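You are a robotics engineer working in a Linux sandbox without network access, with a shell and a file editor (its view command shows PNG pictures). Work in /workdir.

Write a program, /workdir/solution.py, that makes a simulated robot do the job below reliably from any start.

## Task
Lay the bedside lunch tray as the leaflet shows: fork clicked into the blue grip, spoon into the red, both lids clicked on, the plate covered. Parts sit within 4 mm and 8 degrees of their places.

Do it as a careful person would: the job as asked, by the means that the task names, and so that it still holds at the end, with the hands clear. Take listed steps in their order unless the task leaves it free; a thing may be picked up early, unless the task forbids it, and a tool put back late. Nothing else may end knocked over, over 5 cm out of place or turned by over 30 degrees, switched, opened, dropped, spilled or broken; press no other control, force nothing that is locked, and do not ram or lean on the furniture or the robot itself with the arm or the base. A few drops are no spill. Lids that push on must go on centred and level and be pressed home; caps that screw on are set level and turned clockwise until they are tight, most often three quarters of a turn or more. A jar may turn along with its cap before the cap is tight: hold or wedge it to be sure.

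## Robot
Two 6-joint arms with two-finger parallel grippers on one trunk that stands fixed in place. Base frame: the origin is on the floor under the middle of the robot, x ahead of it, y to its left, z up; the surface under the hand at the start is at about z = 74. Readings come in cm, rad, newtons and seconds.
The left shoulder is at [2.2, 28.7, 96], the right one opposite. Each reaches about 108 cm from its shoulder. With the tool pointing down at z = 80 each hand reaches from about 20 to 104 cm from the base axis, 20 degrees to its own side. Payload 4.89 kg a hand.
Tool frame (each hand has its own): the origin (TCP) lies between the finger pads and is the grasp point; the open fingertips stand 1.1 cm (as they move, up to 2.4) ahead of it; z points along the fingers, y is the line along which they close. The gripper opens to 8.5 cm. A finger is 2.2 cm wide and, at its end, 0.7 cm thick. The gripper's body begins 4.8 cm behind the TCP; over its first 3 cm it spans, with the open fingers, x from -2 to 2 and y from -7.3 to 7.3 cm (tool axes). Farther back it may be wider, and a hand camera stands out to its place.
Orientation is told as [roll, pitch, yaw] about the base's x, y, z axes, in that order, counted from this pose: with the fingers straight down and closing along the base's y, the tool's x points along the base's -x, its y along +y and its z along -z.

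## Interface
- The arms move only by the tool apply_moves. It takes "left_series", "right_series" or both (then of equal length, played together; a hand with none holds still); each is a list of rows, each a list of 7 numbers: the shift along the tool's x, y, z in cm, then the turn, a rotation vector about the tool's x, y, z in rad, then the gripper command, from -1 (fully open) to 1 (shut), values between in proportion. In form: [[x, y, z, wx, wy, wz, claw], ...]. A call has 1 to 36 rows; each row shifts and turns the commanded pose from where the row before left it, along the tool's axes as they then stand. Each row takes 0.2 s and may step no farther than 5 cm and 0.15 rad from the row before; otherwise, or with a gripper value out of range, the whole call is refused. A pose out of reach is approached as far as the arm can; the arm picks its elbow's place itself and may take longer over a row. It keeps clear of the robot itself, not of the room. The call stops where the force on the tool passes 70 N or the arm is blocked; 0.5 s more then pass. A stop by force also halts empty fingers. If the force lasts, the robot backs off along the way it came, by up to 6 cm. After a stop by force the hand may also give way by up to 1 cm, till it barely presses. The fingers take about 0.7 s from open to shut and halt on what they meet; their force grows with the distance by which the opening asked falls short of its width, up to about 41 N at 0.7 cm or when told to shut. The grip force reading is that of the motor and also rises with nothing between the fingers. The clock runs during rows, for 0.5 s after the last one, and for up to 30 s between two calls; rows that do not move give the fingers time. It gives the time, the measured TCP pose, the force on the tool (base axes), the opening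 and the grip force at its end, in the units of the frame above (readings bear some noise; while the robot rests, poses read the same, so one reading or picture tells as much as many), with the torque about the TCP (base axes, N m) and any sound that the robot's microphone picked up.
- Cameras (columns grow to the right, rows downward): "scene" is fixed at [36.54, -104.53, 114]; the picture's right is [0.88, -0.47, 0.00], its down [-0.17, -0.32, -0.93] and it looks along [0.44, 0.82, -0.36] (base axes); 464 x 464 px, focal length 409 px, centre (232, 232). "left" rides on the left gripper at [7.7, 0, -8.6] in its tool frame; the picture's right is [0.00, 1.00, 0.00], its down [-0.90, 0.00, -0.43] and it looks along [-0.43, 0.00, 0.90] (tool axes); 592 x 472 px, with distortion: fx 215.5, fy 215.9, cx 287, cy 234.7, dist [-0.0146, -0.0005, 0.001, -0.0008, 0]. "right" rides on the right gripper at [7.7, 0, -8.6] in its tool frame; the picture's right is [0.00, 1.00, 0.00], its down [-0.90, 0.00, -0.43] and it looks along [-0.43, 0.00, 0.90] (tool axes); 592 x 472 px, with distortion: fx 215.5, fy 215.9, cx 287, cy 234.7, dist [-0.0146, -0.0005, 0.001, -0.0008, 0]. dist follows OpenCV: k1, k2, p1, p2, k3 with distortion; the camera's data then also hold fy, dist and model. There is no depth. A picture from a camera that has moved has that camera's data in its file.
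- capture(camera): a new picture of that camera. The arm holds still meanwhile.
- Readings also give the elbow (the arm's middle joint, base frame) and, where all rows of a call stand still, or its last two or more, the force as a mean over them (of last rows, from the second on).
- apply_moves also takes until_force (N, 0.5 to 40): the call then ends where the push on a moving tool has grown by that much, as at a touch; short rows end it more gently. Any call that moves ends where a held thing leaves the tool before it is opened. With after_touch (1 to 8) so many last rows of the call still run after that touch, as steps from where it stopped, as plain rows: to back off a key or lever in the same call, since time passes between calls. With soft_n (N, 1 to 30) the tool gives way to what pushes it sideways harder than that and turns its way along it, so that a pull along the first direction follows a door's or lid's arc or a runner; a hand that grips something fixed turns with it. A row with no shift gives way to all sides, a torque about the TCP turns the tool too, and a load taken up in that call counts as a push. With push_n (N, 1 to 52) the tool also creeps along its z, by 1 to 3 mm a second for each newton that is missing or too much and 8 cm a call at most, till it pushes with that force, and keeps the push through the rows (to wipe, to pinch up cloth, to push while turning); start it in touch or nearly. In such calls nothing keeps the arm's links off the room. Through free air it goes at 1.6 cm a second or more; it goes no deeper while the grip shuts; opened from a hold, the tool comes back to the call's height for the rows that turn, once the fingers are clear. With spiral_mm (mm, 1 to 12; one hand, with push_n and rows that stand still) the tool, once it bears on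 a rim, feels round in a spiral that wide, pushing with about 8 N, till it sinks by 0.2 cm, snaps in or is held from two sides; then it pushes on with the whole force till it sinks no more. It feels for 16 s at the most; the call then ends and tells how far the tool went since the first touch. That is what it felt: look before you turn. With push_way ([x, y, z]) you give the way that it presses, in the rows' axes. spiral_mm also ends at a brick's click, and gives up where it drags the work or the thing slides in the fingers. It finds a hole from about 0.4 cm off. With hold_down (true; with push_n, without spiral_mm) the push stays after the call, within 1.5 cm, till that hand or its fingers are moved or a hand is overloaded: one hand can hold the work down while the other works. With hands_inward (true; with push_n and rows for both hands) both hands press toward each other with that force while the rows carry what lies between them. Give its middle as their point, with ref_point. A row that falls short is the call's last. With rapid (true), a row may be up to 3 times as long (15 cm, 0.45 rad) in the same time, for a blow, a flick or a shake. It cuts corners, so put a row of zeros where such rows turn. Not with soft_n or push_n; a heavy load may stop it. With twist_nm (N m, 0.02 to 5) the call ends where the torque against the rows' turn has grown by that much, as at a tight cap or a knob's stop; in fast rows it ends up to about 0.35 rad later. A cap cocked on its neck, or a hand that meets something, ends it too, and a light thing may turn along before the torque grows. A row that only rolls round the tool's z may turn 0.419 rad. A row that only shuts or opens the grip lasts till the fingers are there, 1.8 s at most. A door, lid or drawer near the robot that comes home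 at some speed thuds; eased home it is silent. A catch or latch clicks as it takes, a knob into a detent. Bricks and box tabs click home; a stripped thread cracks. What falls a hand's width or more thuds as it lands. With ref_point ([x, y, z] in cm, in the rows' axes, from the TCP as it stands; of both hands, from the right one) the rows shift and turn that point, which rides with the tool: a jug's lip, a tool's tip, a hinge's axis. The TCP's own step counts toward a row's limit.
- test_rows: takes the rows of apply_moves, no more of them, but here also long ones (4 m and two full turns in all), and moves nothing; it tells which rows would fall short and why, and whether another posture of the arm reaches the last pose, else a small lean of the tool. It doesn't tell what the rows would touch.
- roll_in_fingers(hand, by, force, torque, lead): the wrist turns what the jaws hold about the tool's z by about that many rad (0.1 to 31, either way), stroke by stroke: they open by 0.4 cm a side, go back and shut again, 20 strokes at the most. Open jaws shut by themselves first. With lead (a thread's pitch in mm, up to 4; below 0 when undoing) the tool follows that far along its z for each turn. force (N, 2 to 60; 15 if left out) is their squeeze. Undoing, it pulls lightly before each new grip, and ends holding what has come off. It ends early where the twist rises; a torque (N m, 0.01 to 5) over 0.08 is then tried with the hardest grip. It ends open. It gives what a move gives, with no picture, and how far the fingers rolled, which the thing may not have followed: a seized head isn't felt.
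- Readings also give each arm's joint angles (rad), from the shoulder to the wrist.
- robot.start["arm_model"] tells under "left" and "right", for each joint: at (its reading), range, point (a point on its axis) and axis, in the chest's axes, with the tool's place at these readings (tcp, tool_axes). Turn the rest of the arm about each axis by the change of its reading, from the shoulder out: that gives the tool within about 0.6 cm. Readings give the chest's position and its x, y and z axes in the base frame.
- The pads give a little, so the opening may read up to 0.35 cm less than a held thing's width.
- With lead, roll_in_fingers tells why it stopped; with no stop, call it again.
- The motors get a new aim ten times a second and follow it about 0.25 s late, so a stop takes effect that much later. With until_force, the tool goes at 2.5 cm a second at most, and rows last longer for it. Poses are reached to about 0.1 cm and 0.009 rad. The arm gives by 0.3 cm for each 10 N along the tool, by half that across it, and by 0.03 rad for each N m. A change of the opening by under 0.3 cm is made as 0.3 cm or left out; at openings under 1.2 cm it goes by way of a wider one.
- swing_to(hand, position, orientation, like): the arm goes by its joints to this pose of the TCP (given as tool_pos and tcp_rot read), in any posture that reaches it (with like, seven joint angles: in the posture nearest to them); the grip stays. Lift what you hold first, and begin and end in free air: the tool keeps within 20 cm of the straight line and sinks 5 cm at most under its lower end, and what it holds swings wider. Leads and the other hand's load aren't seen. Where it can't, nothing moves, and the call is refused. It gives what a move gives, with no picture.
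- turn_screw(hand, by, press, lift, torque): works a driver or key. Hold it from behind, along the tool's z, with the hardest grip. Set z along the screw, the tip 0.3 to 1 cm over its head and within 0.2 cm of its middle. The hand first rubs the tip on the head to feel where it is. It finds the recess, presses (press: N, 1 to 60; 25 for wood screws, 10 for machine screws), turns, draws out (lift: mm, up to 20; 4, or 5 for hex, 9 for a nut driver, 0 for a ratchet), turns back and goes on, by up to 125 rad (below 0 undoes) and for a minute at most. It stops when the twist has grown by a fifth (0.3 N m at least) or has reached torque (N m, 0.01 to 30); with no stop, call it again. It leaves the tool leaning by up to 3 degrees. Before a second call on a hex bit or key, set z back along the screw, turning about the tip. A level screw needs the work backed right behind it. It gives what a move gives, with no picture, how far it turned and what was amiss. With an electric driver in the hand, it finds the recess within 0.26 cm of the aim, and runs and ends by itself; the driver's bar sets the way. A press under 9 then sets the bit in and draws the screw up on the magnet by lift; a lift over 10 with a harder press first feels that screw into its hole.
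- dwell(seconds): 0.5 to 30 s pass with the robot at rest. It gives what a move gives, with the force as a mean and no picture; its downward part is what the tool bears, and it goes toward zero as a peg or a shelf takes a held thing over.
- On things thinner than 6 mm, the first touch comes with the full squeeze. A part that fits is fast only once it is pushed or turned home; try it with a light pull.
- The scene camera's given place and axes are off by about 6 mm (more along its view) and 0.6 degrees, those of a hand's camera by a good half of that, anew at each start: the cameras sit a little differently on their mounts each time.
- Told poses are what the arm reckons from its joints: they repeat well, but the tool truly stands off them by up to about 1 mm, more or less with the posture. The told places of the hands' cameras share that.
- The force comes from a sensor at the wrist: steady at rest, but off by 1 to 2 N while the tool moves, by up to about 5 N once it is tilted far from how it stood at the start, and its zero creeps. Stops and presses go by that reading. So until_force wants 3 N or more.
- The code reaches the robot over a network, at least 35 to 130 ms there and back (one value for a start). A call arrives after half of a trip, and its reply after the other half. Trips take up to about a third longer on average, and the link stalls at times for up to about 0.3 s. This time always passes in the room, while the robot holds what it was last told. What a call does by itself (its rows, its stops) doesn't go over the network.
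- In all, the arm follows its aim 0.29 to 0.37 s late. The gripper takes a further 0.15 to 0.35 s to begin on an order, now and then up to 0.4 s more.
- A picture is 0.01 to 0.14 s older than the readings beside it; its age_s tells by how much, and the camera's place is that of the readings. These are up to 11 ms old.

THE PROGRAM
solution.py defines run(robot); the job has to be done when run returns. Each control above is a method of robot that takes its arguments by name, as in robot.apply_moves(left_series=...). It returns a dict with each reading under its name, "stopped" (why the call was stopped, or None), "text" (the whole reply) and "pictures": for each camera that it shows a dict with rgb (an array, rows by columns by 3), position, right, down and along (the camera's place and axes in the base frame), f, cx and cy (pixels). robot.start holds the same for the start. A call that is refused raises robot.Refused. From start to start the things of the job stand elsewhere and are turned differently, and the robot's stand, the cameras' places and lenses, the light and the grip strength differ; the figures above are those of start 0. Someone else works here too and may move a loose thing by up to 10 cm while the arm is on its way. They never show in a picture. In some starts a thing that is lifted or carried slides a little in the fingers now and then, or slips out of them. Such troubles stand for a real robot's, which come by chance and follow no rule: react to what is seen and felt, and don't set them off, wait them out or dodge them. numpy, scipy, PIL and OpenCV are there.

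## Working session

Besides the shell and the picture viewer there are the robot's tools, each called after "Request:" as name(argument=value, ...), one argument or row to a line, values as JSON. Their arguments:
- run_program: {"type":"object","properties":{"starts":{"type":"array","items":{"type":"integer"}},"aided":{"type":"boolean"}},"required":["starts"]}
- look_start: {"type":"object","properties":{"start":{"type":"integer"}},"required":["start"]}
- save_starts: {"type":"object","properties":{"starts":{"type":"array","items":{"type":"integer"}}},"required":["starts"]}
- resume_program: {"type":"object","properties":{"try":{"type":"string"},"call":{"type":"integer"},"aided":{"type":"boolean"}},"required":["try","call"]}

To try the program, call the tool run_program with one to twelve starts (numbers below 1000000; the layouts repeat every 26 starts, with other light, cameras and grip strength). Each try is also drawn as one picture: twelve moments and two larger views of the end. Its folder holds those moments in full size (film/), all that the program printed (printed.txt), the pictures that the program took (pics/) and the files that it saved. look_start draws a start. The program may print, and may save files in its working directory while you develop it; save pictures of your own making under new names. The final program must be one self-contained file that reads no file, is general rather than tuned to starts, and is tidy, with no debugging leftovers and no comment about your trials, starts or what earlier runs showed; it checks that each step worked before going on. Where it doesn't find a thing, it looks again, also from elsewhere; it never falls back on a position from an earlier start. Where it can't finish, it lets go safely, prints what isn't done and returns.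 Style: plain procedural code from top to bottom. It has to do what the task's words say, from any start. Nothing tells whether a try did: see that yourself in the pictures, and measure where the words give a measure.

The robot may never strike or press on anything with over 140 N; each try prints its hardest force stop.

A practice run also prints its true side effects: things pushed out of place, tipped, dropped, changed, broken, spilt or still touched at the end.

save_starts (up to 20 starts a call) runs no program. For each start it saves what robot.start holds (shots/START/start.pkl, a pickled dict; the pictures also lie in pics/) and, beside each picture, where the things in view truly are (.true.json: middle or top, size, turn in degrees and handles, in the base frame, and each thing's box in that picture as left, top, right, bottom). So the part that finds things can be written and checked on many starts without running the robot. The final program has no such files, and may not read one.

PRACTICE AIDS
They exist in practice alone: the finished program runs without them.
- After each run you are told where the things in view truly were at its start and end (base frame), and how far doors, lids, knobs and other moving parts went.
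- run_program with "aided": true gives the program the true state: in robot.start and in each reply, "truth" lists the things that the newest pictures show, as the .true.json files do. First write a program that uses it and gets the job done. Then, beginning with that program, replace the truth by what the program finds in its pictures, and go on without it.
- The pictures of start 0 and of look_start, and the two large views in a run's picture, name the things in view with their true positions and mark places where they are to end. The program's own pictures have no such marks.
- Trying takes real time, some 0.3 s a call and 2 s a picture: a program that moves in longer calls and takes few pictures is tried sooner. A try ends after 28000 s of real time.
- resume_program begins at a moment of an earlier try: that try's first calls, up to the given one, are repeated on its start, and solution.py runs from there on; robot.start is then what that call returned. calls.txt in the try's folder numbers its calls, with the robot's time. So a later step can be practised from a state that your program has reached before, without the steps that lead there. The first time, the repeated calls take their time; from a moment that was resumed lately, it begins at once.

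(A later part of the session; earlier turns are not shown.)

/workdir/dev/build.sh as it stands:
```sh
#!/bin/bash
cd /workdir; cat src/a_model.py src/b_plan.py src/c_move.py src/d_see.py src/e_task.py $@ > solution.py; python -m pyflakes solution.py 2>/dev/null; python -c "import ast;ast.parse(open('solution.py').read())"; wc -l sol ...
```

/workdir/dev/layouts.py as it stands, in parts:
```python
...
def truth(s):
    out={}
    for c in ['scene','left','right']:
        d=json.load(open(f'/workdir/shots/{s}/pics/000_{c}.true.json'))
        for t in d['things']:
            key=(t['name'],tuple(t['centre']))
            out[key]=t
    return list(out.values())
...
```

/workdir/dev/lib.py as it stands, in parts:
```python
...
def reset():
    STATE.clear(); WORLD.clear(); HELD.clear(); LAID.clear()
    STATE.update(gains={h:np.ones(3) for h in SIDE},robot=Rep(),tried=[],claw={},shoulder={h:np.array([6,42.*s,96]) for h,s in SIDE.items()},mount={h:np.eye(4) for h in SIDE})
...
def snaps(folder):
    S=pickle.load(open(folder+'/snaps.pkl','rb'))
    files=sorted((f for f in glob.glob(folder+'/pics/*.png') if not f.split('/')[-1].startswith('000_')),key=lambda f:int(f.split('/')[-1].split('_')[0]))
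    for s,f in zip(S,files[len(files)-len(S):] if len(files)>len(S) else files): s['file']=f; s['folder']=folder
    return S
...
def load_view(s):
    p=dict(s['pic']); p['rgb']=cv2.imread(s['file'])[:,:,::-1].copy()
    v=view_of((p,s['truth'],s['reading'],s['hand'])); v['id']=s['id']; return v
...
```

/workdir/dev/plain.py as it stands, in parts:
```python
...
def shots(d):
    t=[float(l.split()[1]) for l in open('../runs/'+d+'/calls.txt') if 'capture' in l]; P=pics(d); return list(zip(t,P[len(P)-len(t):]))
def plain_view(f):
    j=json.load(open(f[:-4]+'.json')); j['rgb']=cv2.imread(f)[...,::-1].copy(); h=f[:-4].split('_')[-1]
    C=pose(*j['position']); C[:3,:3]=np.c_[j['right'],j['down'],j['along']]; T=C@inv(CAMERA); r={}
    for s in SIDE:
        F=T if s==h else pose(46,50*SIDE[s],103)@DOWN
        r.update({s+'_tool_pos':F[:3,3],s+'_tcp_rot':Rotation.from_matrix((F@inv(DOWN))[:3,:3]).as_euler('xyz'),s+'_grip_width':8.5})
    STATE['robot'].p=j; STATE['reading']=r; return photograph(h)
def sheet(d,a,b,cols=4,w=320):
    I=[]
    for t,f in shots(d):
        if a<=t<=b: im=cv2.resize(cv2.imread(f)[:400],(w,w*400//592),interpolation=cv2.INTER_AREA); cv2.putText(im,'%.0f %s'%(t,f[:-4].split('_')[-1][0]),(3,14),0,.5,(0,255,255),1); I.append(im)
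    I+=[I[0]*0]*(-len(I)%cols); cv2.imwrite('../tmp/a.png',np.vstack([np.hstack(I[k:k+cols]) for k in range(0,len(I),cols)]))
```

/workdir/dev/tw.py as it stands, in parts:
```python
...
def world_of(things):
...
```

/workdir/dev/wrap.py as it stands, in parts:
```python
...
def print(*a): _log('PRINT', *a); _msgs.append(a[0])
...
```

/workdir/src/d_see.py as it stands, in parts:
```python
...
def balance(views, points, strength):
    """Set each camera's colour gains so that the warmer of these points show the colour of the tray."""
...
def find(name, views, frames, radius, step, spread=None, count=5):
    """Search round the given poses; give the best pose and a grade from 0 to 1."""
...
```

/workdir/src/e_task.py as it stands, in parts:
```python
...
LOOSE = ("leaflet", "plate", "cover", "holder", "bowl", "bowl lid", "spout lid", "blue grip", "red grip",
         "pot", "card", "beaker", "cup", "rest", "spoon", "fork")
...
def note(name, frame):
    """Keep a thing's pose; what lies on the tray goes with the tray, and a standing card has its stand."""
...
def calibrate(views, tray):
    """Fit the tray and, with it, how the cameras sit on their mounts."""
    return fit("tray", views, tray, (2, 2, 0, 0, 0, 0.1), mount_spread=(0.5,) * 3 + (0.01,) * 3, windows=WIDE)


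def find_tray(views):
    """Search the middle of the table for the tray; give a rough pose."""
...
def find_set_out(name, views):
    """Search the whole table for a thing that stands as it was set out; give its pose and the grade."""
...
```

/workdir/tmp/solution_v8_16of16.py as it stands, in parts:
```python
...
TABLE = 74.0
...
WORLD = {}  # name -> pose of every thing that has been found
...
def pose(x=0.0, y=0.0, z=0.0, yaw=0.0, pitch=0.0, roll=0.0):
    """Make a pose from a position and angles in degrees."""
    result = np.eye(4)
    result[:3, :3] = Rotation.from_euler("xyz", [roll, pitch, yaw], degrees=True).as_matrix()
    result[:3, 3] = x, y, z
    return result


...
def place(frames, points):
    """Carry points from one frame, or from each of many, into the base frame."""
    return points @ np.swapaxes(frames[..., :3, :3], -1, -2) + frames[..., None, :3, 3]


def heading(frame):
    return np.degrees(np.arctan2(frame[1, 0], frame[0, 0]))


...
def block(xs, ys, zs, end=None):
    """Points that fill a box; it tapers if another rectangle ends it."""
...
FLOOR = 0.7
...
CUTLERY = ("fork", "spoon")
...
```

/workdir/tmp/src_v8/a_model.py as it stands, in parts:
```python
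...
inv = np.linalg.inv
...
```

View /workdir/tmp/a.png

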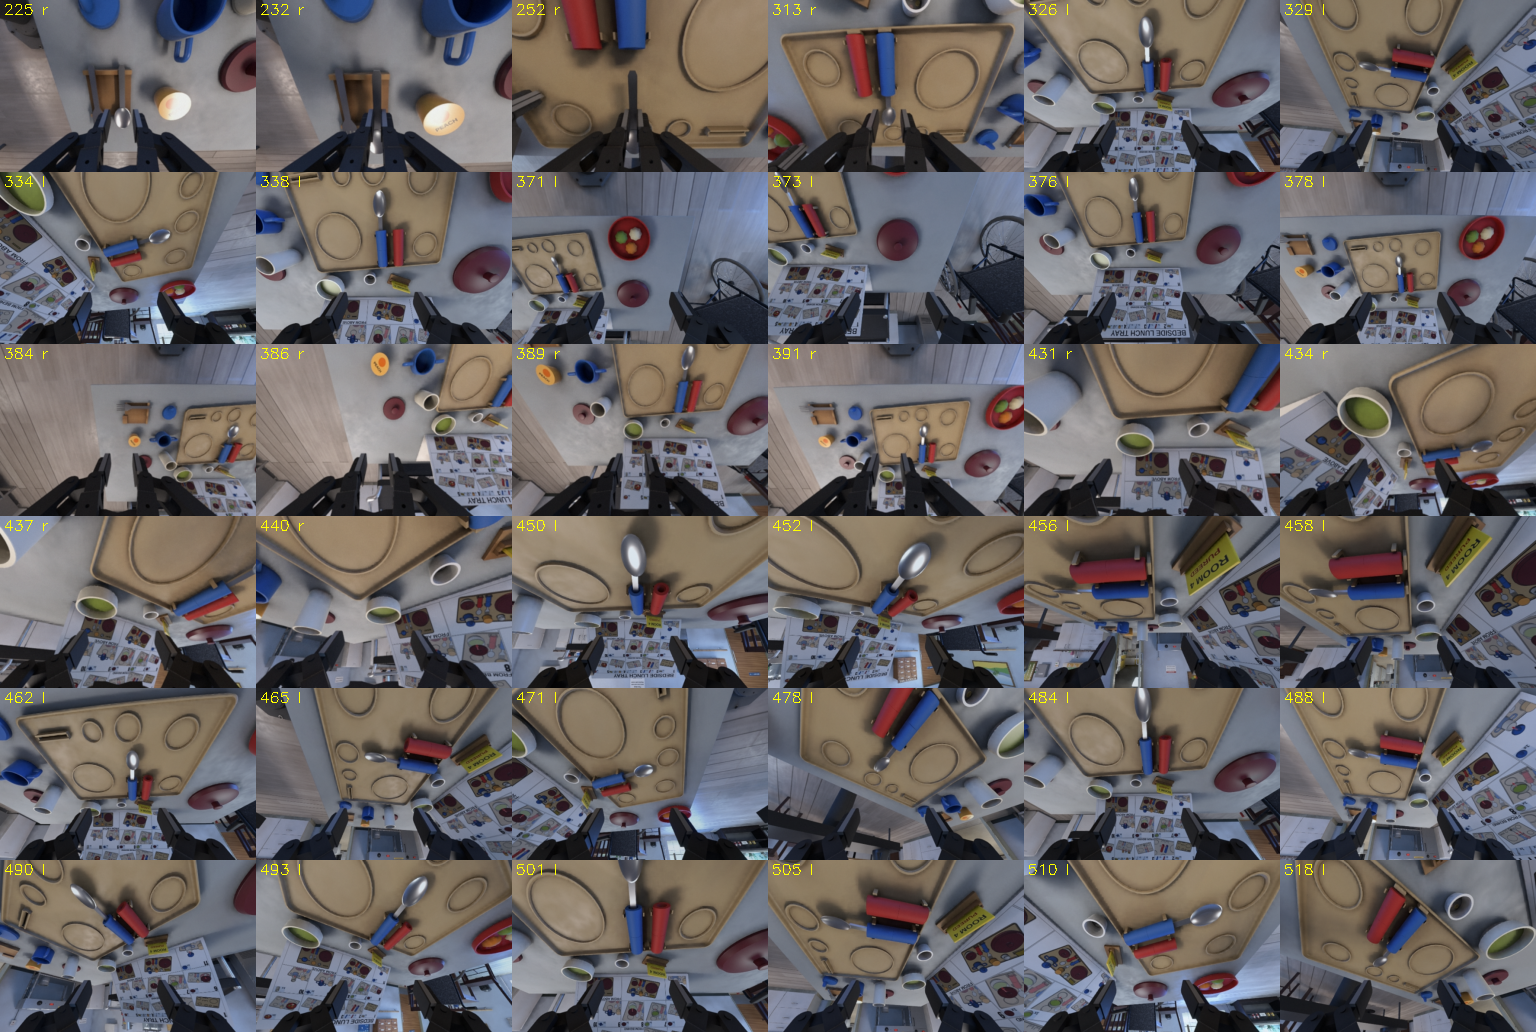

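```bash
cd /workdir/dev; python - <<'E'
exec(open('plain.py').read())
S=shots('039_start1042'); print([(t,f.split('/')[-1]) for t,f in S if t<235])
sheet('039_start1042',0,226,6,256)
E
sed -n 1,31p ../src/e_task.py; sed -n 70,129p ../src/e_task.py; sed -n 366,420p ../src/d_see.py; grep -n '"fork"\|"spoon"' ../src/d_see.py ../src/a_model.py | cut -c1-200
```

```text
[(4.6, '003_left.png'), (6.9, '006_left.png'), (9.5, '008_left.png'), (11.6, '010_left.png'), (17.2, '014_right.png'), (19.5, '016_right.png'), (22.2, '019_right.png'), (24.3, '021_right.png'), (61.8, '026_right.png'), (64.9, '028_right.png'), (69.4, '031_right.png'), (77.5, '034_right.png'), (86.2, '038_left.png'), (89.1, '040_left.png'), (93.6, '043_left.png'), (101.7, '046_left.png'), (119.7, '051_left.png'), (124.6, '054_left.png'), (128.5, '059_left.png'), (138.6, '067_left.png'), (146.5, '070_left.png'), (159.4, '080_left.png'), (170.3, '084_left.png'), (174.9, '087_left.png'), (176.5, '089_left.png'), (186.3, '097_left.png'), (193.8, '099_left.png'), (205.7, '109_left.png'), (216.5, '112_right.png'), (222.7, '116_right.png'), (225.3, '119_right.png'), (231.9, '124_right.png')]


# ----------------------------------------------------------------- looking

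LOST, FOUND, SURE = 0.26, 0.33, 0.48  # grades of a fit
LOOSE = ("leaflet", "plate", "cover", "holder", "bowl", "bowl lid", "spout lid", "blue grip", "red grip",
         "pot", "card", "beaker", "cup", "rest", "spoon", "fork")
FOOT = {"card": 0.8, "fork": 1.4, "spoon": 1.4}
OVERVIEW = ((68, 42, 0, 0), (88, 38, 0, -12), (86, 10, 0, -12), (68, 8, 0, 0))
SECOND_LOOK = ((58, 55, -30, -20), (76, 58, 0, -15), (78, 24, 0, -25), (56, 16, 0, -15))
ROUND_ABOUT = ((0, -25), (-75, -25), (75, -25), (0, 25), (-140, -20), (0, 0), (-35, -35), (35, -35), (0, -45))
WIDE = (0.8, 0.6, 0.4, 0.25, 0.15, 0.1, 0.05)

# Parts whose outline is the same end for end: where a dark mark shows, and the turn that swaps the ends.
BORE = turned((0.1, 10), (0.3, 10), (0.5, 10), (0.9, 10)), pose(z=10, roll=180)
TITLE = np.concatenate([np.linspace((-2.3, 0, z), (2.3, 0, z), 60) for z in (3.7, 3.9, 4.1)]), pose(z=5, pitch=180)
MARKS = {"blue grip": BORE, "red grip": BORE, "card": TITLE}


def overview(stations=OVERVIEW):
    """Photograph the whole table from high above, each hand its own half."""
    views = []
    for hand, side in SIDE.items():
        park(OTHER[hand])
        for x, y, yaw, lean in stations:
            travel(hand, pose(x, y * side, 107, yaw * side, lean) @ DOWN)
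            views.append(photograph(hand))
    park("right")
    return views




def postures(name):
    """The ways in which a thing can come to rest at the origin."""
    return [pose(yaw=yaw) for yaw in TURNS.get(name, (0,))] + [
        grounded(name, pose(yaw=yaw, roll=roll))
        for roll in FALLS.get(name, ()) for yaw in range(0, 180 if name in MARKS else 360, 12)]


def calibrate(views, tray):
    """Fit the tray and, with it, how the cameras sit on their mounts."""
    return fit("tray", views, tray, (2, 2, 0, 0, 0, 0.1), mount_spread=(0.5,) * 3 + (0.01,) * 3, windows=WIDE)


def find_tray(views):
    """Search the middle of the table for the tray; give a rough pose."""
    screens = [screen(view, "tray") for view in views]
    for rough in scan("tray", views, screens, [pose(72, 0, TABLE, yaw) for yaw in range(0, 360, 10)], 28, 1.3, 1):
        ways = [rough @ pose(yaw=yaw + flip) for yaw in range(-6, 7, 2) for flip in (0, 180)]
        for closer in scan("tray", views, screens, ways, 2, 0.4, 1):
            return closer
    raise RuntimeError("the tray is not found")


def find_set_out(name, views):
    """Search the whole table for a thing that stands as it was set out; give its pose and the grade."""
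    turns, z = TURNS.get(name, (0,)), TABLE + FOOT.get(name, 0)
    if name == "leaflet":
        return find(name, views, [pose(102, 0, z, yaw) for yaw in turns], 30, 1.0)
    if name in CUTLERY and "rest" in WORLD:
        return find(name, views, [WORLD["rest"] @ pose(z=FOOT[name], yaw=yaw) for yaw in range(-12, 13, 4)], 4, 0.3)
    return best(find(name, views, [pose(79, y, z, yaw) for yaw in turns], 37, 0.7) for y in (-35, 35))


def survey():
    """Find the tray and every loose thing, and calibrate both cameras on the tray."""
    views = []
    WORLD.clear()
    for stations in (OVERVIEW, SECOND_LOOK):
        views += overview(stations)
        balance(views, block((48, 95), (-30, 22), (TABLE, TABLE)), 0.5)
        tray, grade = calibrate(views, find_tray(views))
        if grade > FOUND:
            note("tray", tray)
            balance(views, place(tray, block((-17, 17), (-11, 11), (FLOOR, FLOOR))), 1.0)
            for name in [name for name in LOOSE if name not in WORLD]:
                frame, grade = find_set_out(name, views)
                if grade > FOUND:
                    note(name, frame)
            if WORLD.keys() >= set(LOOSE):
                break
    if "tray" not in WORLD:
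        raise RuntimeError("the tray is not found")
    close = [view for hand in ("right", "left") for view in
             look_at(hand, WORLD["tray"][:3, 3], 24, ((-60, -20), (0, -5), (110, -5), (-130, -10)))]
    for _ in range(2):
        note("tray", calibrate(views + close, WORLD["tray"])[0])
    for name in [name for name in LOOSE if name in WORLD]:
        frame = WORLD["tray"] @ inv(tray) @ WORLD[name]
        note(name, fit(name, views, frame, resting(name, frame), windows=WIDE)[0])

def plausibility(name, frame, maps):
    """Less than 1 for a pose in which a thing would stand on its head, float or stick in something else."""
    points = place(frame, np.concatenate(SOLIDS[name]))
    buried = (headroom(maps[:1], points[:, None]) < -0.6).mean()
    floating = headroom(maps[2:3], points[None])[0, 0] > 0.5
    return (1 - 0.6 * min(buried, 0.5)) * (1 - 0.3 * floating) * (1 - 0.08 * (frame[2, 2] < -0.5))


def find(name, views, frames, radius, step, spread=None, count=5):
    """Search round the given poses; give the best pose and a grade from 0 to 1."""
    screens = [screen(view, name) for view in views]
    results = []
    for rough in scan(name, views, screens, frames, radius, step, count):
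        freedom = spread or resting(name, rough)
        results.append(fit(name, views, hunt(name, views, screens, rough, freedom), freedom))
    maps = terrain(solids([name]))
    return max(results, key=lambda result: result[1] * plausibility(name, result[0], maps), default=(frames[0], 0.0))


def best(results):
    return max(results, key=lambda result: result[1])
../src/d_see.py:31:    "fork": [mirrored(0.2, (0.3, -6.6), (0.52, -6.0), (0.52, 1.5), (1.27, 2.9), (1.27, 4.0))]
../src/d_see.py:33:    "spoon": [mirrored(0.2, (0.52, 1.3), (0.52, -6.0), (0.3, -6.6))[:-1], ring(1.68, 0.3) * [1, 1.55, 1] + [0, 4.0, 0]],
../src/d_see.py:70:    "fork": {"pale": chain(*((0, y, 0.2) for y in (-5, -3, -1, 1, 3)))},
../src/d_see.py:71:    "spoon": {"pale": chain(*((0, y, 0.2) for y in (-5, -3, -1, 1, 3)))},
../src/d_see.py:135:        slack = {"tray": 0.3, "fork": -1.0, "spoon": -1.0}
../src/d_see.py:166:    if name in ("tray", "leaflet", "rest", "fork", "spoon"):
../src/d_see.py:350:TURNS = {"tray": range(0, 360, 4), "leaflet": range(-110, -69, 4), "fork": range(0, 360, 6), "spoon": range(0, 360, 6),
../src/a_model.py:126:    "fork": [HANDLE, np.r_[block((-0.52, 0.52), (1.5, 1.6), (0, 0.25)),
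../src/a_model.py:129:    "spoon": [HANDLE, turned((1.65, 0.3), (0.8, -0.2)) * [1, 1.58, 1] + [0, 4.0, 0]],
../src/a_model.py:159:    "fork": (1.0, 0.0, 3.0, 0.0, 0.1, 0.55, -0.6, 10, 360, (90,)),
../src/a_model.py:160:    "spoon": (1.0, 0.0, 3.0, 0.0, 0.1, 0.55, -0.6, 10, 360, (90,)),
../src/a_model.py:174:         "fork": [(0, -2.5, 0), (0, -5, 0)], "spoon": [(0, -2.5, 0), (0, -5, 0)], "beaker": [(0, 0, -2)],
../src/a_model.py:181:    "fork": ("blue grip", pose(0, 0.12, 11.6, roll=90), 5.0),
../src/a_model.py:182:    "spoon": ("red grip", pose(0, 0.12, 11.6, roll=90), 5.0),
../src/a_model.py:194:CUTLERY = ("fork", "spoon")
```

View /workdir/tmp/a.png

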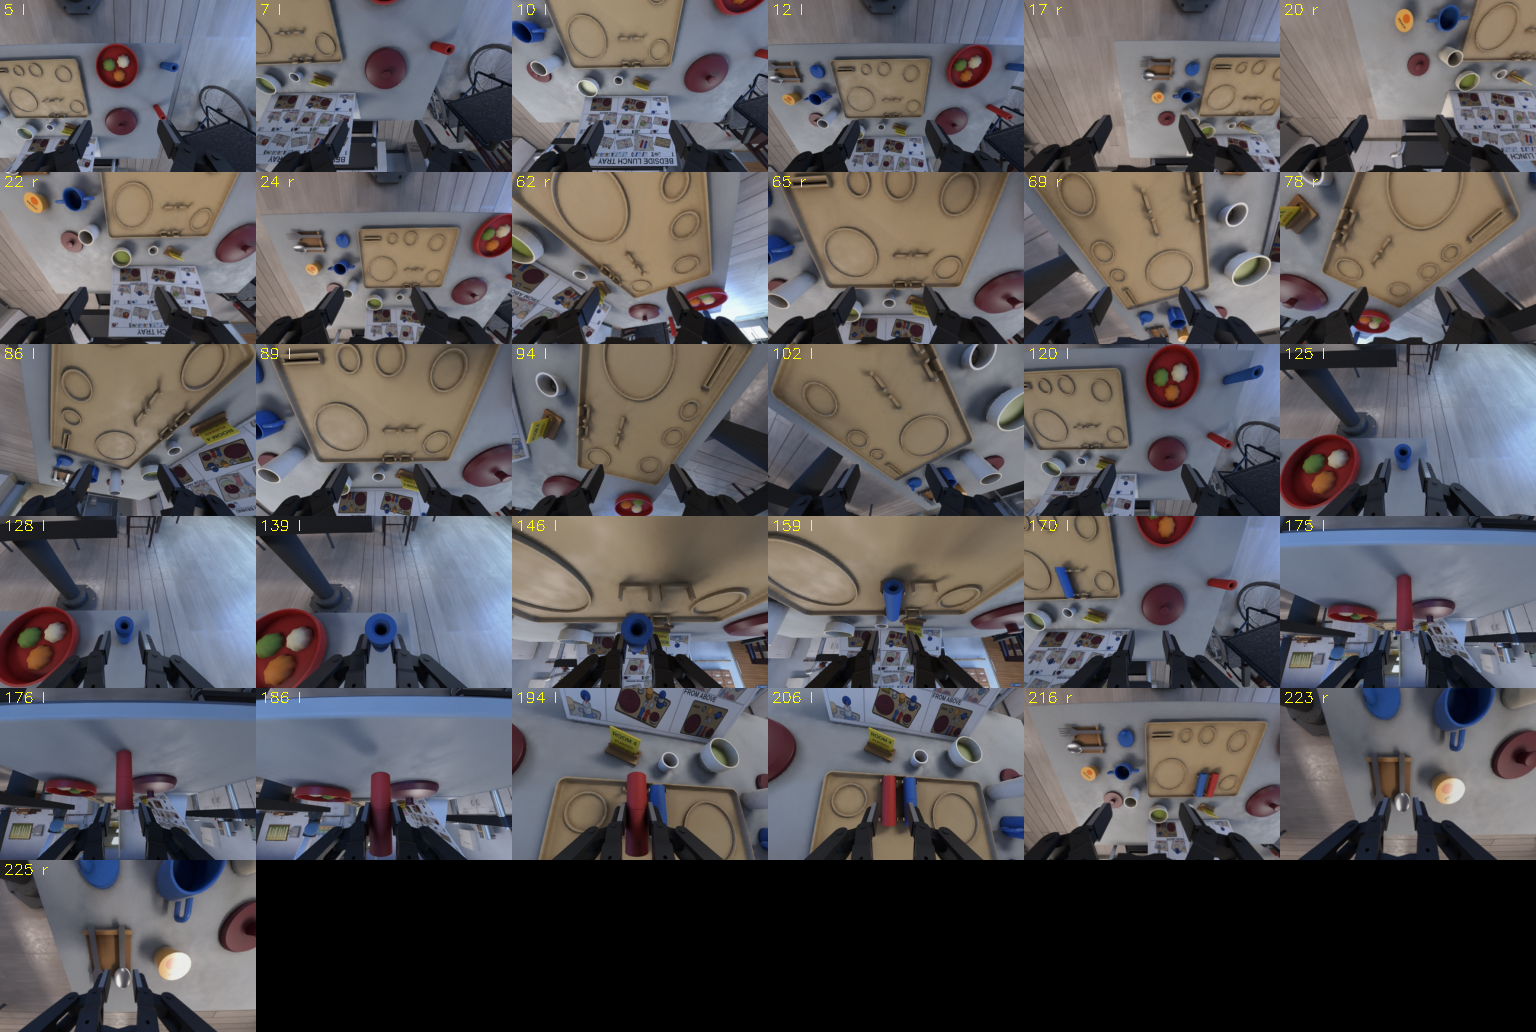

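```bash
cd /workdir/dev; cat > t_cut.py <<'E'
exec(open('plain.py').read())
from layouts import truth
def surveyed(d):
    reset(); S=shots(d); views=[plain_view(f) for _,f in S[:8]]
    W=tw.world_of(truth(int(d.split('start')[1])%26))
    balance(views, block((48, 95), (-30, 22), (TABLE, TABLE)), 0.5)
    tray,grade=calibrate(views,W['tray']); note('tray',tray)
    balance(views, place(tray, block((-17, 17), (-11, 11), (FLOOR, FLOOR))), 1.0)
    return S,views,W
if __name__=='__main__':
    S,views,W=surveyed(sys.argv[1])
    for n in LOOSE:
        f,g=find_set_out(n,views); note(n,f)
        if n in ('rest',)+CUTLERY: print(n,f[:3,3],round(heading(f)),round(g,2),'true',W[n][:3,3] if n in W else None)
    for n in CUTLERY: WORLD.pop(n)
    for n in CUTLERY:
        for m in CUTLERY: print(n,'at',m,round(find(n,views,[W[m]],1,.3)[1],2))
E
python t_cut.py 039_start1042; python - <<'E'
import cv2,numpy as np
d='/workdir/runs/039_start1042/pics/'
I=[cv2.resize(cv2.imread(d+f)[y:y+130,x:x+130],None,fx=3,fy=3,interpolation=cv2.INTER_CUBIC) for f,x,y in (('014_right.png',240,100),('021_right.png',60,100),('112_right.png',80,30))]
I.append(cv2.resize(cv2.imread(d+'116_right.png')[100:360,130:390],(390,390)))
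cv2.imwrite('/workdir/tmp/a.png',np.hstack(I))
E
```

```text
rest [ 66.177 -37.366  74.   ] 179 0.75 true [ 65.8 -37.4  74. ]
spoon [ 68.7   -37.665  75.4  ] 180 0.7 true [ 68.3 -37.9  75.4]
fork [ 63.706 -37.856  75.4  ] 180 0.65 true [ 63.3 -37.9  75.4]
fork at fork 0.65
fork at spoon 0.59
spoon at fork 0.65
spoon at spoon 0.69
```

View /workdir/tmp/a.png

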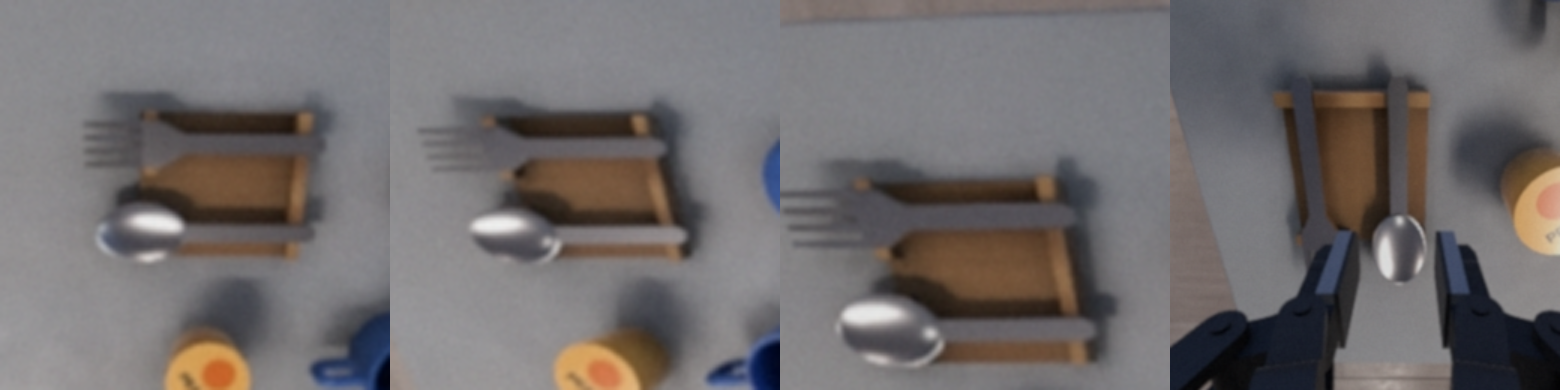

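```bash
cd /workdir/dev; cat > t_cut2.py <<'E'
exec(open('t_cut.py').read().split("if __name__")[0])
d='039_start1042'
reset(); S=shots(d); views=[plain_view(f) for _,f in S[:8]]
balance(views, block((48, 95), (-30, 22), (TABLE, TABLE)), 0.5)
tray,grade=calibrate(views,find_tray(views)); note('tray',tray)
balance(views, place(tray, block((-17, 17), (-11, 11), (FLOOR, FLOOR))), 1.0)
for n in LOOSE:
    f,g=find_set_out(n,views); note(n,f)
    if n in ('rest',)+CUTLERY: print(n,f[:3,3],round(heading(f)),round(g,2))
for s in range(26):
    W=tw.world_of(truth(s))
    if 'rest' in W and 'fork' in W and 'spoon' in W: print(s,*[(inv(W['rest'])@W[n])[:2,3].round(1) for n in CUTLERY],round(heading(W['rest'])),end=' | ')
E
python t_cut2.py; sed -n 122,130p ../src/a_model.py; sed -n 84,94p ../src/d_see.py;  sed -n 345,354p ../src/d_see.py
```

```text
rest [ 66.844 -37.885  74.   ] 180 0.67
spoon [ 69.372 -38.364  75.4  ] -180 0.61
fork [ 64.352 -38.193  75.4  ] 180 0.61
0 [2.5 0.4] [-2.6  0.4] -168 | 1 [2.5 0.5] [-2.5  0.5] 160 | 2 [2.5 0.5] [-2.5  0.5] -180 | 3 [2.5 0.4] [-2.5  0.4] 164 | 4 [2.5 0.4] [-2.5  0.4] -177 | 5 [2.5 0.5] [-2.6  0.4] 157 | 6 [2.5 0.4] [-2.5  0.5] 162 | 7 [2.5 0.5] [-2.5  0.5] 171 | 8 [2.5 0.5] [-2.5  0.5] 178 | 9 [2.5 0.4] [-2.5  0.5] -173 | 10 [2.5 0.4] [-2.5  0.5] -174 | 11 [2.5 0.4] [-2.5  0.5] 157 | 12 [2.5 0.4] [-2.5  0.4] -180 | 13 [2.5 0.4] [-2.6  0.5] 168 | 14 [2.5 0.5] [-2.5  0.5] 163 | 15 [2.4 0.4] [-2.6  0.5] 175 | 16 [2.5 0.4] [-2.5  0.4] 178 | 17 [2.5 0.4] [-2.5  0.5] 177 | 18 [2.5 0.4] [-2.5  0.5] 160 | 19 [2.5 0.4] [-2.5  0.5] 165 | 20 [2.5 0.4] [-2.5  0.5] 150 | 21 [2.4 0.4] [-2.5  0.4] 170 | 22 [2.5 0.5] [-2.5  0.4] -179 | 23 [2.5 0.4] [-2.5  0.4] 173 | 25 [2.5 0.4] [-2.5  0.4] -172 |     "rest": [block((-4.2, 4.2), (-5.35, 4.3), (0, 0.6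)), block((-4.2, 4.2), (-5.2, -4.3), (0, 1.4))],
    "stand": [block((-3.8, 3.8), (-2, 2), (0, 0.8)), block((-3.4, 3.4), (-0.7, 0.7), (0.8, 2))],
    "blue grip": GRIP,
    "red grip": GRIP,
    "fork": [HANDLE, np.r_[block((-0.52, 0.52), (1.5, 1.6), (0, 0.25)),
                           block((-1.27, 1.27), (2.9, 4.0), (0, 0.25))],
             block((-1.22, 1.22), (4.0, 7.2), (0.2, 0.5))],
    "spoon": [HANDLE, turned((1.65, 0.3), (0.8, -0.2)) * [1, 1.58, 1] + [0, 4.0, 0]],
    "pot": [turned((2.2, 0), (2.51, 4.42))],

def photograph(hand):
    """Take a picture with a hand's camera and prepare it for matching."""
    picture = STATE["robot"].capture(camera=hand)["pictures"][hand]
    told = pose(*picture["position"])
    told[:3, :3] = np.c_[picture["right"], picture["down"], picture["along"]]
    rgb = picture["rgb"][:380].astype(np.float32)
    red, green, blue = cv2.split(rgb)
    tone = cv2.merge([(red + green + blue) / 3, red - blue, 1.2 * green - 0.6 * (red + blue)])
    smooth = cv2.GaussianBlur(tone, (0, 0), 0.8)
    dx, dy = (cv2.Sobel(smooth, -1, a, 1 - a, scale=0.125) / (smooth[..., :1] + 40) for a in (1, 0))
                                            (slopes.T * trust) @ errors + change[free] / spread[free] ** 2)
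    current, STATE["mount"] = changed(change)
    return current, (weights * np.exp(-0.5 * misfit(change) ** 2)).sum() / (len(weights) + 10)


TURNS = {"tray": range(0, 360, 4), "leaflet": range(-110, -69, 4), "fork": range(0, 360, 6), "spoon": range(0, 360, 6),
         "rest": range(0, 360, 10), "card": range(-180, 0, 10), "plate": range(0, 360, 20), "holder": range(0, 180, 10),
         "spout lid": range(0, 360, 15)}
```

```bash
cd /workdir/dev; python - <<'E'
exec(open('plain.py').read())
sheet('039_start1041',590,1000,7,220)
E
grep -n '"card"' ../src/*.py | cut -c1-190
```

```text
../src/a_model.py:132:    "card": [block((-2.95, 2.95), (-0.17, 0.17), (0, 5))],
../src/a_model.py:163:    "card": (6.0, 5.65, 7.6, 0.0, 3.5, 1.3, 1.7, 140, 180, (90, 270)),
../src/a_model.py:175:         "card": [(0, 0, -1.5), (0, 0, 0.7)]}
../src/a_model.py:185:    "card": ("tray", pose(-14.5, 10.0, FLOOR), 1.2),
../src/a_model.py:195:FLAT = CUTLERY + ("card",)
../src/a_model.py:196:TOPPLING = ("blue grip", "red grip", "card", "beaker", "cup", "pot", "holder")
../src/d_see.py:36:    "card": [chain((-2.95, y, 5), (2.95, y, 5)) for y in (-0.17, 0.17)]
../src/d_see.py:48:RIMS = {"card": slice(2), "cover": slice(0), "bowl lid": slice(0), "plate": slice(2), "spout lid": slice(1, 2)}
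../src/d_see.py:74:    "card": {"yellow": chain(*((x, 0, z) for x in (-2.3, 0, 2.3) for z in (0.3, 2, 4.6)))},
../src/d_see.py:351:         "rest": range(0, 360, 10), "card": range(-180, 0, 10), "plate": range(0, 360, 20), "holder": range(0, 180, 10),
../src/e_task.py:7:         "pot", "card", "beaker", "cup", "rest", "spoon", "fork")
../src/e_task.py:8:FOOT = {"card": 0.8, "fork": 1.4, "spoon": 1.4}
../src/e_task.py:17:MARKS = {"blue grip": BORE, "red grip": BORE, "card": TITLE}
../src/e_task.py:67:    elif name == "card" and frame[2, 2] > 0.99 and np.abs((inv(WORLD["tray"]) @ frame)[:2, 3] / (20, 14)).max() > 1:
../src/e_task.py:68:        WORLD["stand"] = frame @ pose(z=-FOOT["card"])
../src/e_task.py:145:        for view in views if name == "card" else look_against(way @ pose(z=10)):
../src/e_task.py:147:            if (abs(sight[1]) if name == "card" else sight[2]) > 0.4 * norm(sight) and in_sight(name, view, points):
../src/e_task.py:389:        if name == "card":  # its slot is so narrow that both have to be measured in one picture
../src/e_task.py:426:    upright = [way for way in postures(name) if way[2, 2] > 0.9 and name != "card"]
```

View /workdir/tmp/a.png

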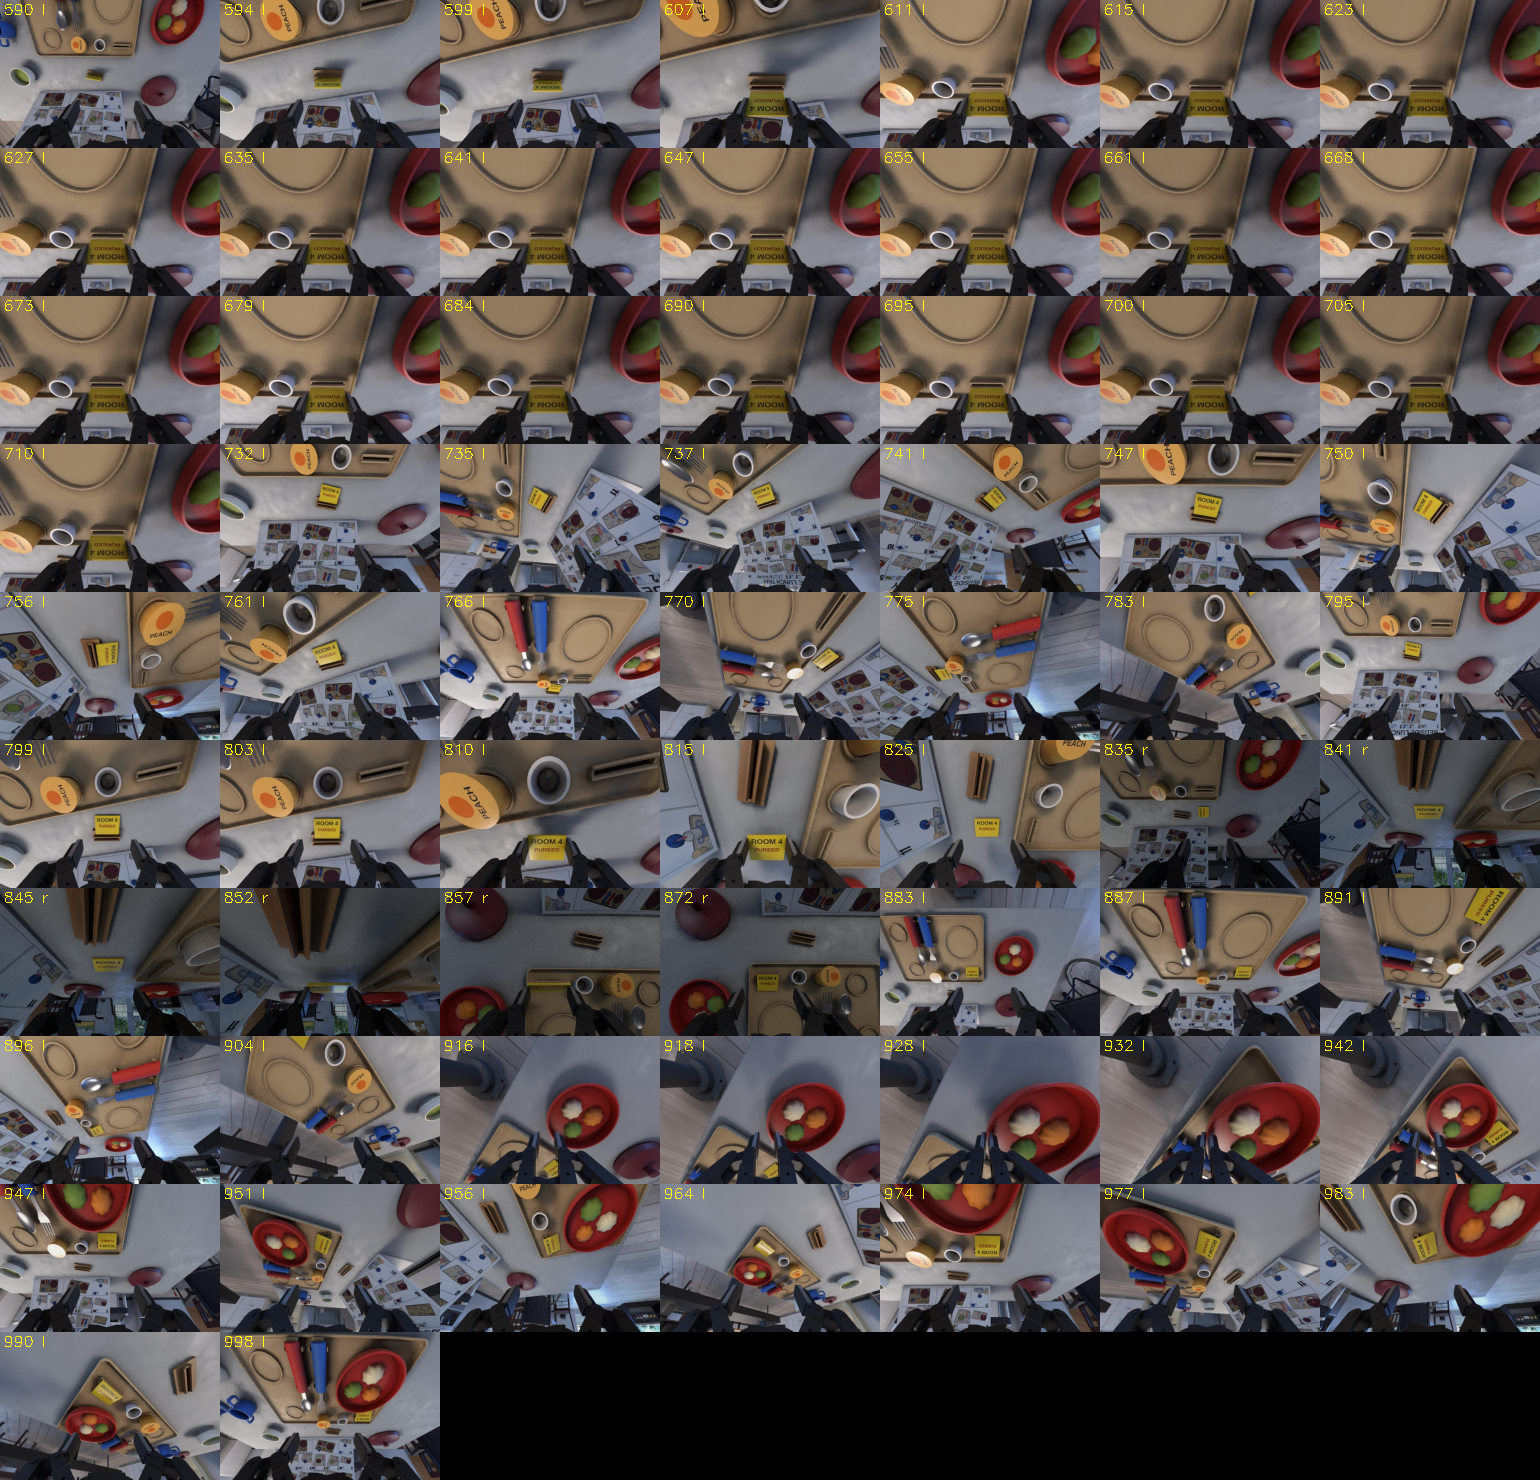

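```bash
cd /workdir/dev; cat wrap.py | head -60; cat > inj_survey.py <<'E'

_fso=find_set_out
def find_set_out(name,views):
    r=_fso(name,views)
    if name in ('rest','fork','spoon'): print(name,r[0][:3,3].round(1),round(heading(r[0])),round(r[1],3))
    return r
def lay_all(tries):
    print({n:WORLD[n][:3,3].round(1).tolist() for n in ('rest','fork','spoon')}); raise SystemExit
E
./build.sh dev/wrap.py dev/inj_survey.py
```

```text
# ---- development logging
import pickle as _pk, time as _tm, traceback as _tb, inspect as _ins, warnings as _wn, random as _rd
_wn.simplefilter('ignore')
np.set_printoptions(suppress=True, precision=2, linewidth=200)
_L = open('log.txt', 'w'); _S = []; _depth = [0]; _T = {}; _done = set(); _msgs = []
_INJECT = globals().get('_INJECT', {})
def _log(*a): _L.write(' '.join(map(str, ('%6.1f' % STATE.get('reading', {}).get('t', 0), '  ' * _depth[0]) + a)) + '\n'); _L.flush()
_print = print
def print(*a): _log('PRINT', *a); _msgs.append(a[0])
_TN = {'tray': 'bedside tray', 'plate': 'lipped plate', 'cover': 'plate cover', 'bowl': 'pea soup bowl', 'bowl lid': 'soup bowl lid', 'holder': 'two-handled holder', 'pot': 'peach dessert pot', 'cup': 'tablet cup', 'beaker': 'feeding beaker', 'card': 'diet card', 'spout lid': 'spout lid', 'fork': 'short fork', 'spoon': 'short spoon', 'blue grip': 'weighted grip', 'red grip': 'weighted grip'}
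def _cmp(n):
    T = [t for t in (STATE['robot'].last or {}).get('truth') or [] if t['name'] == _TN.get(n)]
    if not T or n not in WORLD: return ''
    P = np.concatenate(SOLIDS[n]); c = place(WORLD[n], (P.min(0) + P.max(0))[None] / 2)[0]
    t = min(T, key=lambda t: norm(c - t['centre']))
    return 'ERR %s %s tilt %.0f/%s yaw %.0f/%s' % (n, c - t['centre'], angle(WORLD[n][:3, 1 if n in CUTLERY else 2], (0, 0, 1)), t['tilt'], heading(WORLD[n]), t['yaw'])
def _fmt(x):
    if isinstance(x, np.ndarray) and x.shape == (4, 4):
        return '<%.2f %.2f %.2f|%.0f %.0f %.0f>' % (*x[:3, 3], *Rotation.from_matrix(x[:3, :3]).as_euler('ZYX', degrees=True))
    if isinstance(x, (tuple, list)): return '(' + ', '.join(_fmt(y) for y in x[:4]) + (' ..' if len(x) > 4 else '') + ')'
    if isinstance(x, dict): return 'v%s' % x.get('id')
    if isinstance(x, (float, np.floating)): return '%.2f' % x
    return 'f' if callable(x) else str(x)[:60]
def _wrap(n, head):
    f = globals()[n]
    def g(*a, **k):
        if head: _log('>', n, _fmt(a))
        _depth[0] += 1; t0 = _tm.process_time()
        try: r = f(*a, **k)
        except Exception as e:
            _depth[0] -= 1; _log('!', n, repr(e)); raise
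        _depth[0] -= 1
        if n == 'fit' and _ins.currentframe().f_back.f_code.co_name == 'find' or n == 'gone' and not r: return r
        e = _cmp(a[0]) if n in ('recheck', 'search') else _cmp(HELD[a[0]][0]) if n == 'recheck_load' else _cmp('tray') if n in ('inspect', 'survey') else ''
        if not head or r is not None or e: _log('=', n, _fmt(a[:1]) if not head else '', '->', _fmt(r), e, '%.0fs' % (_tm.process_time() - t0) if _tm.process_time() - t0 > 5 else '')
        return r
    globals()[n] = g
class _Robot:
    def __init__(s, r): s.r = r; s.start = r.start; s.n = 0; s.last = None; s.Refused = r.Refused
    def capture(s, camera):
        s.n += 1; r = s.r.capture(camera=camera); s.last = r
        return r
    def apply_moves(s, **k):
        s.n += 1; h = 'left' if 'left_series' in k else 'right'; rows = k[h + '_series']
        if h in HELD and len(rows) > 6 and _INJECT.get(HELD[h][0], 0) > 0 and 'travel' in [f.function for f in _ins.stack(0)] and 'set_aside' not in [f.function for f in _ins.stack(0)]:
            n = HELD[h][0]; _INJECT[n] -= 1
            if _rd.random() < _INJECT[n] + 1:
                i = _rd.randrange(0, len(rows) - 4); rows = [list(x) for x in rows[:i + 4]]; k[h + '_series'] = rows
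                for x in rows[i:]: x[6] = max(-1, 1 - (GRASPS[n]['width'] + 2.0) / 4.25)
                _log('INJECT', n, i)
        r = s.r.apply_moves(**k); extra = ' '.join('%s=%s' % (a[:5], b) for a, b in k.items() if 'series' not in a and 'way' not in a)
        _log('.%d' % s.n, h[0], len(rows), extra, np.array(r[h + '_tool_pos']), 'F', np.array(r[h + '_wrist_force']), 'w', r[h + '_grip_width'], 'g', r[h + '_grip_force'], r.get('heard') or '', (r['stopped'] or '').split(': ', 1)[-1][:45], '' if r['stopped'] or 'short' not in r['text'] and 'meet' not in r['text'] else r['text'][:300].replace('\n', ' '))
        return r
_photo = photograph
def photograph(hand):
    v = _photo(hand); R = STATE['robot']; v['id'] = R.n; fr = _ins.stack(0)
    tag = '/'.join('%s:%s' % (f.function, f.frame.f_locals.get('name', '')) for f in fr[1:] if f.function not in ('g', 'run') and f.frame.f_globals is globals())
    _S.append(dict(id=R.n, hand=hand, tag=tag, line=fr[1].lineno, pic={k: x for k, x in R.last['pictures'][hand].items() if k != 'rgb'}, truth=R.last.get('truth'),
1777 solution.py
```

Request:
run_program(
  starts=[1042],
  aided=true,
)

```text
start 1042: the program ran to its end; ended at 102 s after 36 calls; force stops 0; side effects: none; picture: runs/041_start1042/film.png
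truly, at the start (base frame, cm): bedside tray middle [74.7, 3.5, 75.5], turned 91.0 degrees; lipped plate middle [63.9, 39.2, 75.6], turned -127.0 degrees; pea soup bowl middle [96.8, -11.1, 76.3], turned 84.0 degrees; two-handled holder middle [76.5, -25.0, 76.5], turned -86.0 degrees; peach dessert pot middle [76.9, -37.7, 76.2], turned 40.0 degrees; tablet cup middle [93.8, 2.4, 75.5], turned 91.0 degrees; plate cover middle [92.2, 40.4, 76.8], turned 140.0 degrees; feeding beaker middle [86.4, -22.1, 78.6], turned -84.0 degrees; diet card middle [96.0, 12.5, 77.3], turned -111.0 degrees; weighted grip middle [63.1, 58.2, 79.0], turned -19.0 degrees; weighted grip middle [82.7, 58.0, 79.0], turned -85.0 degrees; short fork middle [63.3, -38.2, 75.8], turned 0.0 degrees; short spoon middle [68.3, -37.9, 75.5], turned 0.0 degrees; soup bowl lid middle [90.9, -32.1, 75.5], turned 177.0 degrees; spout lid middle [65.5, -23.4, 75.7], turned -82.0 degrees; cutlery rest middle [65.8, -37.4, 74.7], turned -90.0 degrees
truly, at the end (base frame, cm): bedside tray middle [74.7, 3.5, 75.5], turned 91.0 degrees; lipped plate middle [63.9, 39.2, 75.6], turned -127.0 degrees; pea soup bowl middle [96.8, -11.1, 76.3], turned 84.0 degrees; two-handled holder middle [76.5, -25.0, 76.5], turned -86.0 degrees; peach dessert pot middle [76.9, -37.7, 76.2], turned 40.0 degrees; tablet cup middle [93.8, 2.4, 75.5], turned 91.0 degrees; plate cover middle [92.2, 40.4, 76.8], turned 140.0 degrees; feeding beaker middle [86.4, -22.1, 78.6], turned -84.0 degrees; diet card middle [96.0, 12.5, 77.3], turned -111.0 degrees; weighted grip middle [63.1, 58.2, 79.0], turned -19.0 degrees; weighted grip middle [82.7, 58.0, 79.0], turned -85.0 degrees; short fork middle [63.3, -38.2, 75.8],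 turned 0.0 degrees; short spoon middle [68.3, -37.9, 75.5], turned 0.0 degrees; soup bowl lid middle [90.9, -32.1, 75.5], turned 177.0 degrees; spout lid middle [65.5, -23.4, 75.7], turned -82.0 degrees; card stand middle [96.0, 12.5, 75.0], turned -111.0 degrees
3 problems; {'rest': [65.7, -37.3, 74.0], 'fork': [63.2, -37.7, 75.4], 'spoon': [68.2, -37.5, 75.4]} cpu 74
```

```bash
cd /workdir/dev; cat ../runs/041_start1042/printed.txt; grep PRINT ../runs/041_start1042/log.txt; cat > t_cut3.py <<'E'
exec(open('plain.py').read())
S=snaps('../runs/041_start1042'); P=shots('039_start1042'); reset(); V=[]
for s,(t,f) in zip(S[:16],P):
    s['file']=f; V.append(load_view(s))
views=V[:8]
balance(views, block((48, 95), (-30, 22), (TABLE, TABLE)), 0.5)
tray,grade=calibrate(views,find_tray(views)); note('tray',tray); print(tray[:3,3],grade)
balance(views, place(tray, block((-17, 17), (-11, 11), (FLOOR, FLOOR))), 1.0)
for n in LOOSE:
    if n=='spoon':
        for m in CUTLERY: print(m,[round(find(m,views,[WORLD['rest']@pose(x,.45,1.4)],1,.3)[1],3) for x in (2.5,-2.5)])
    f,g=find_set_out(n,views); note(n,f)
    if n in ('rest',)+CUTLERY: print(n,f[:3,3],round(heading(f)),round(g,3))
E
python t_cut3.py
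```

```text
3 problems; {'rest': [65.7, -37.3, 74.0], 'fork': [63.2, -37.7, 75.4], 'spoon': [68.2, -37.5, 75.4]} cpu 74
  27.5    PRINT rest [ 66.7 -38.   74. ] 180 0.712
  27.5    PRINT spoon [ 69.2 -38.5  75.4] -179 0.602
  27.5    PRINT fork [ 64.2 -38.3  75.4] 180 0.618
 101.6  PRINT {'rest': [65.7, -37.3, 74.0], 'fork': [63.2, -37.7, 75.4], 'spoon': [68.2, -37.5, 75.4]}
[76.76  3.14 74.  ] 0.5474584986874269
rest [ 67.907 -37.807  74.   ] 180 0.663
fork [np.float64(0.587), np.float64(0.558)]
spoon [np.float64(0.584), np.float64(0.647)]
spoon [ 70.474 -38.442  75.4  ] -180 0.647
fork [ 65.388 -38.524  75.4  ] 180 0.592
```

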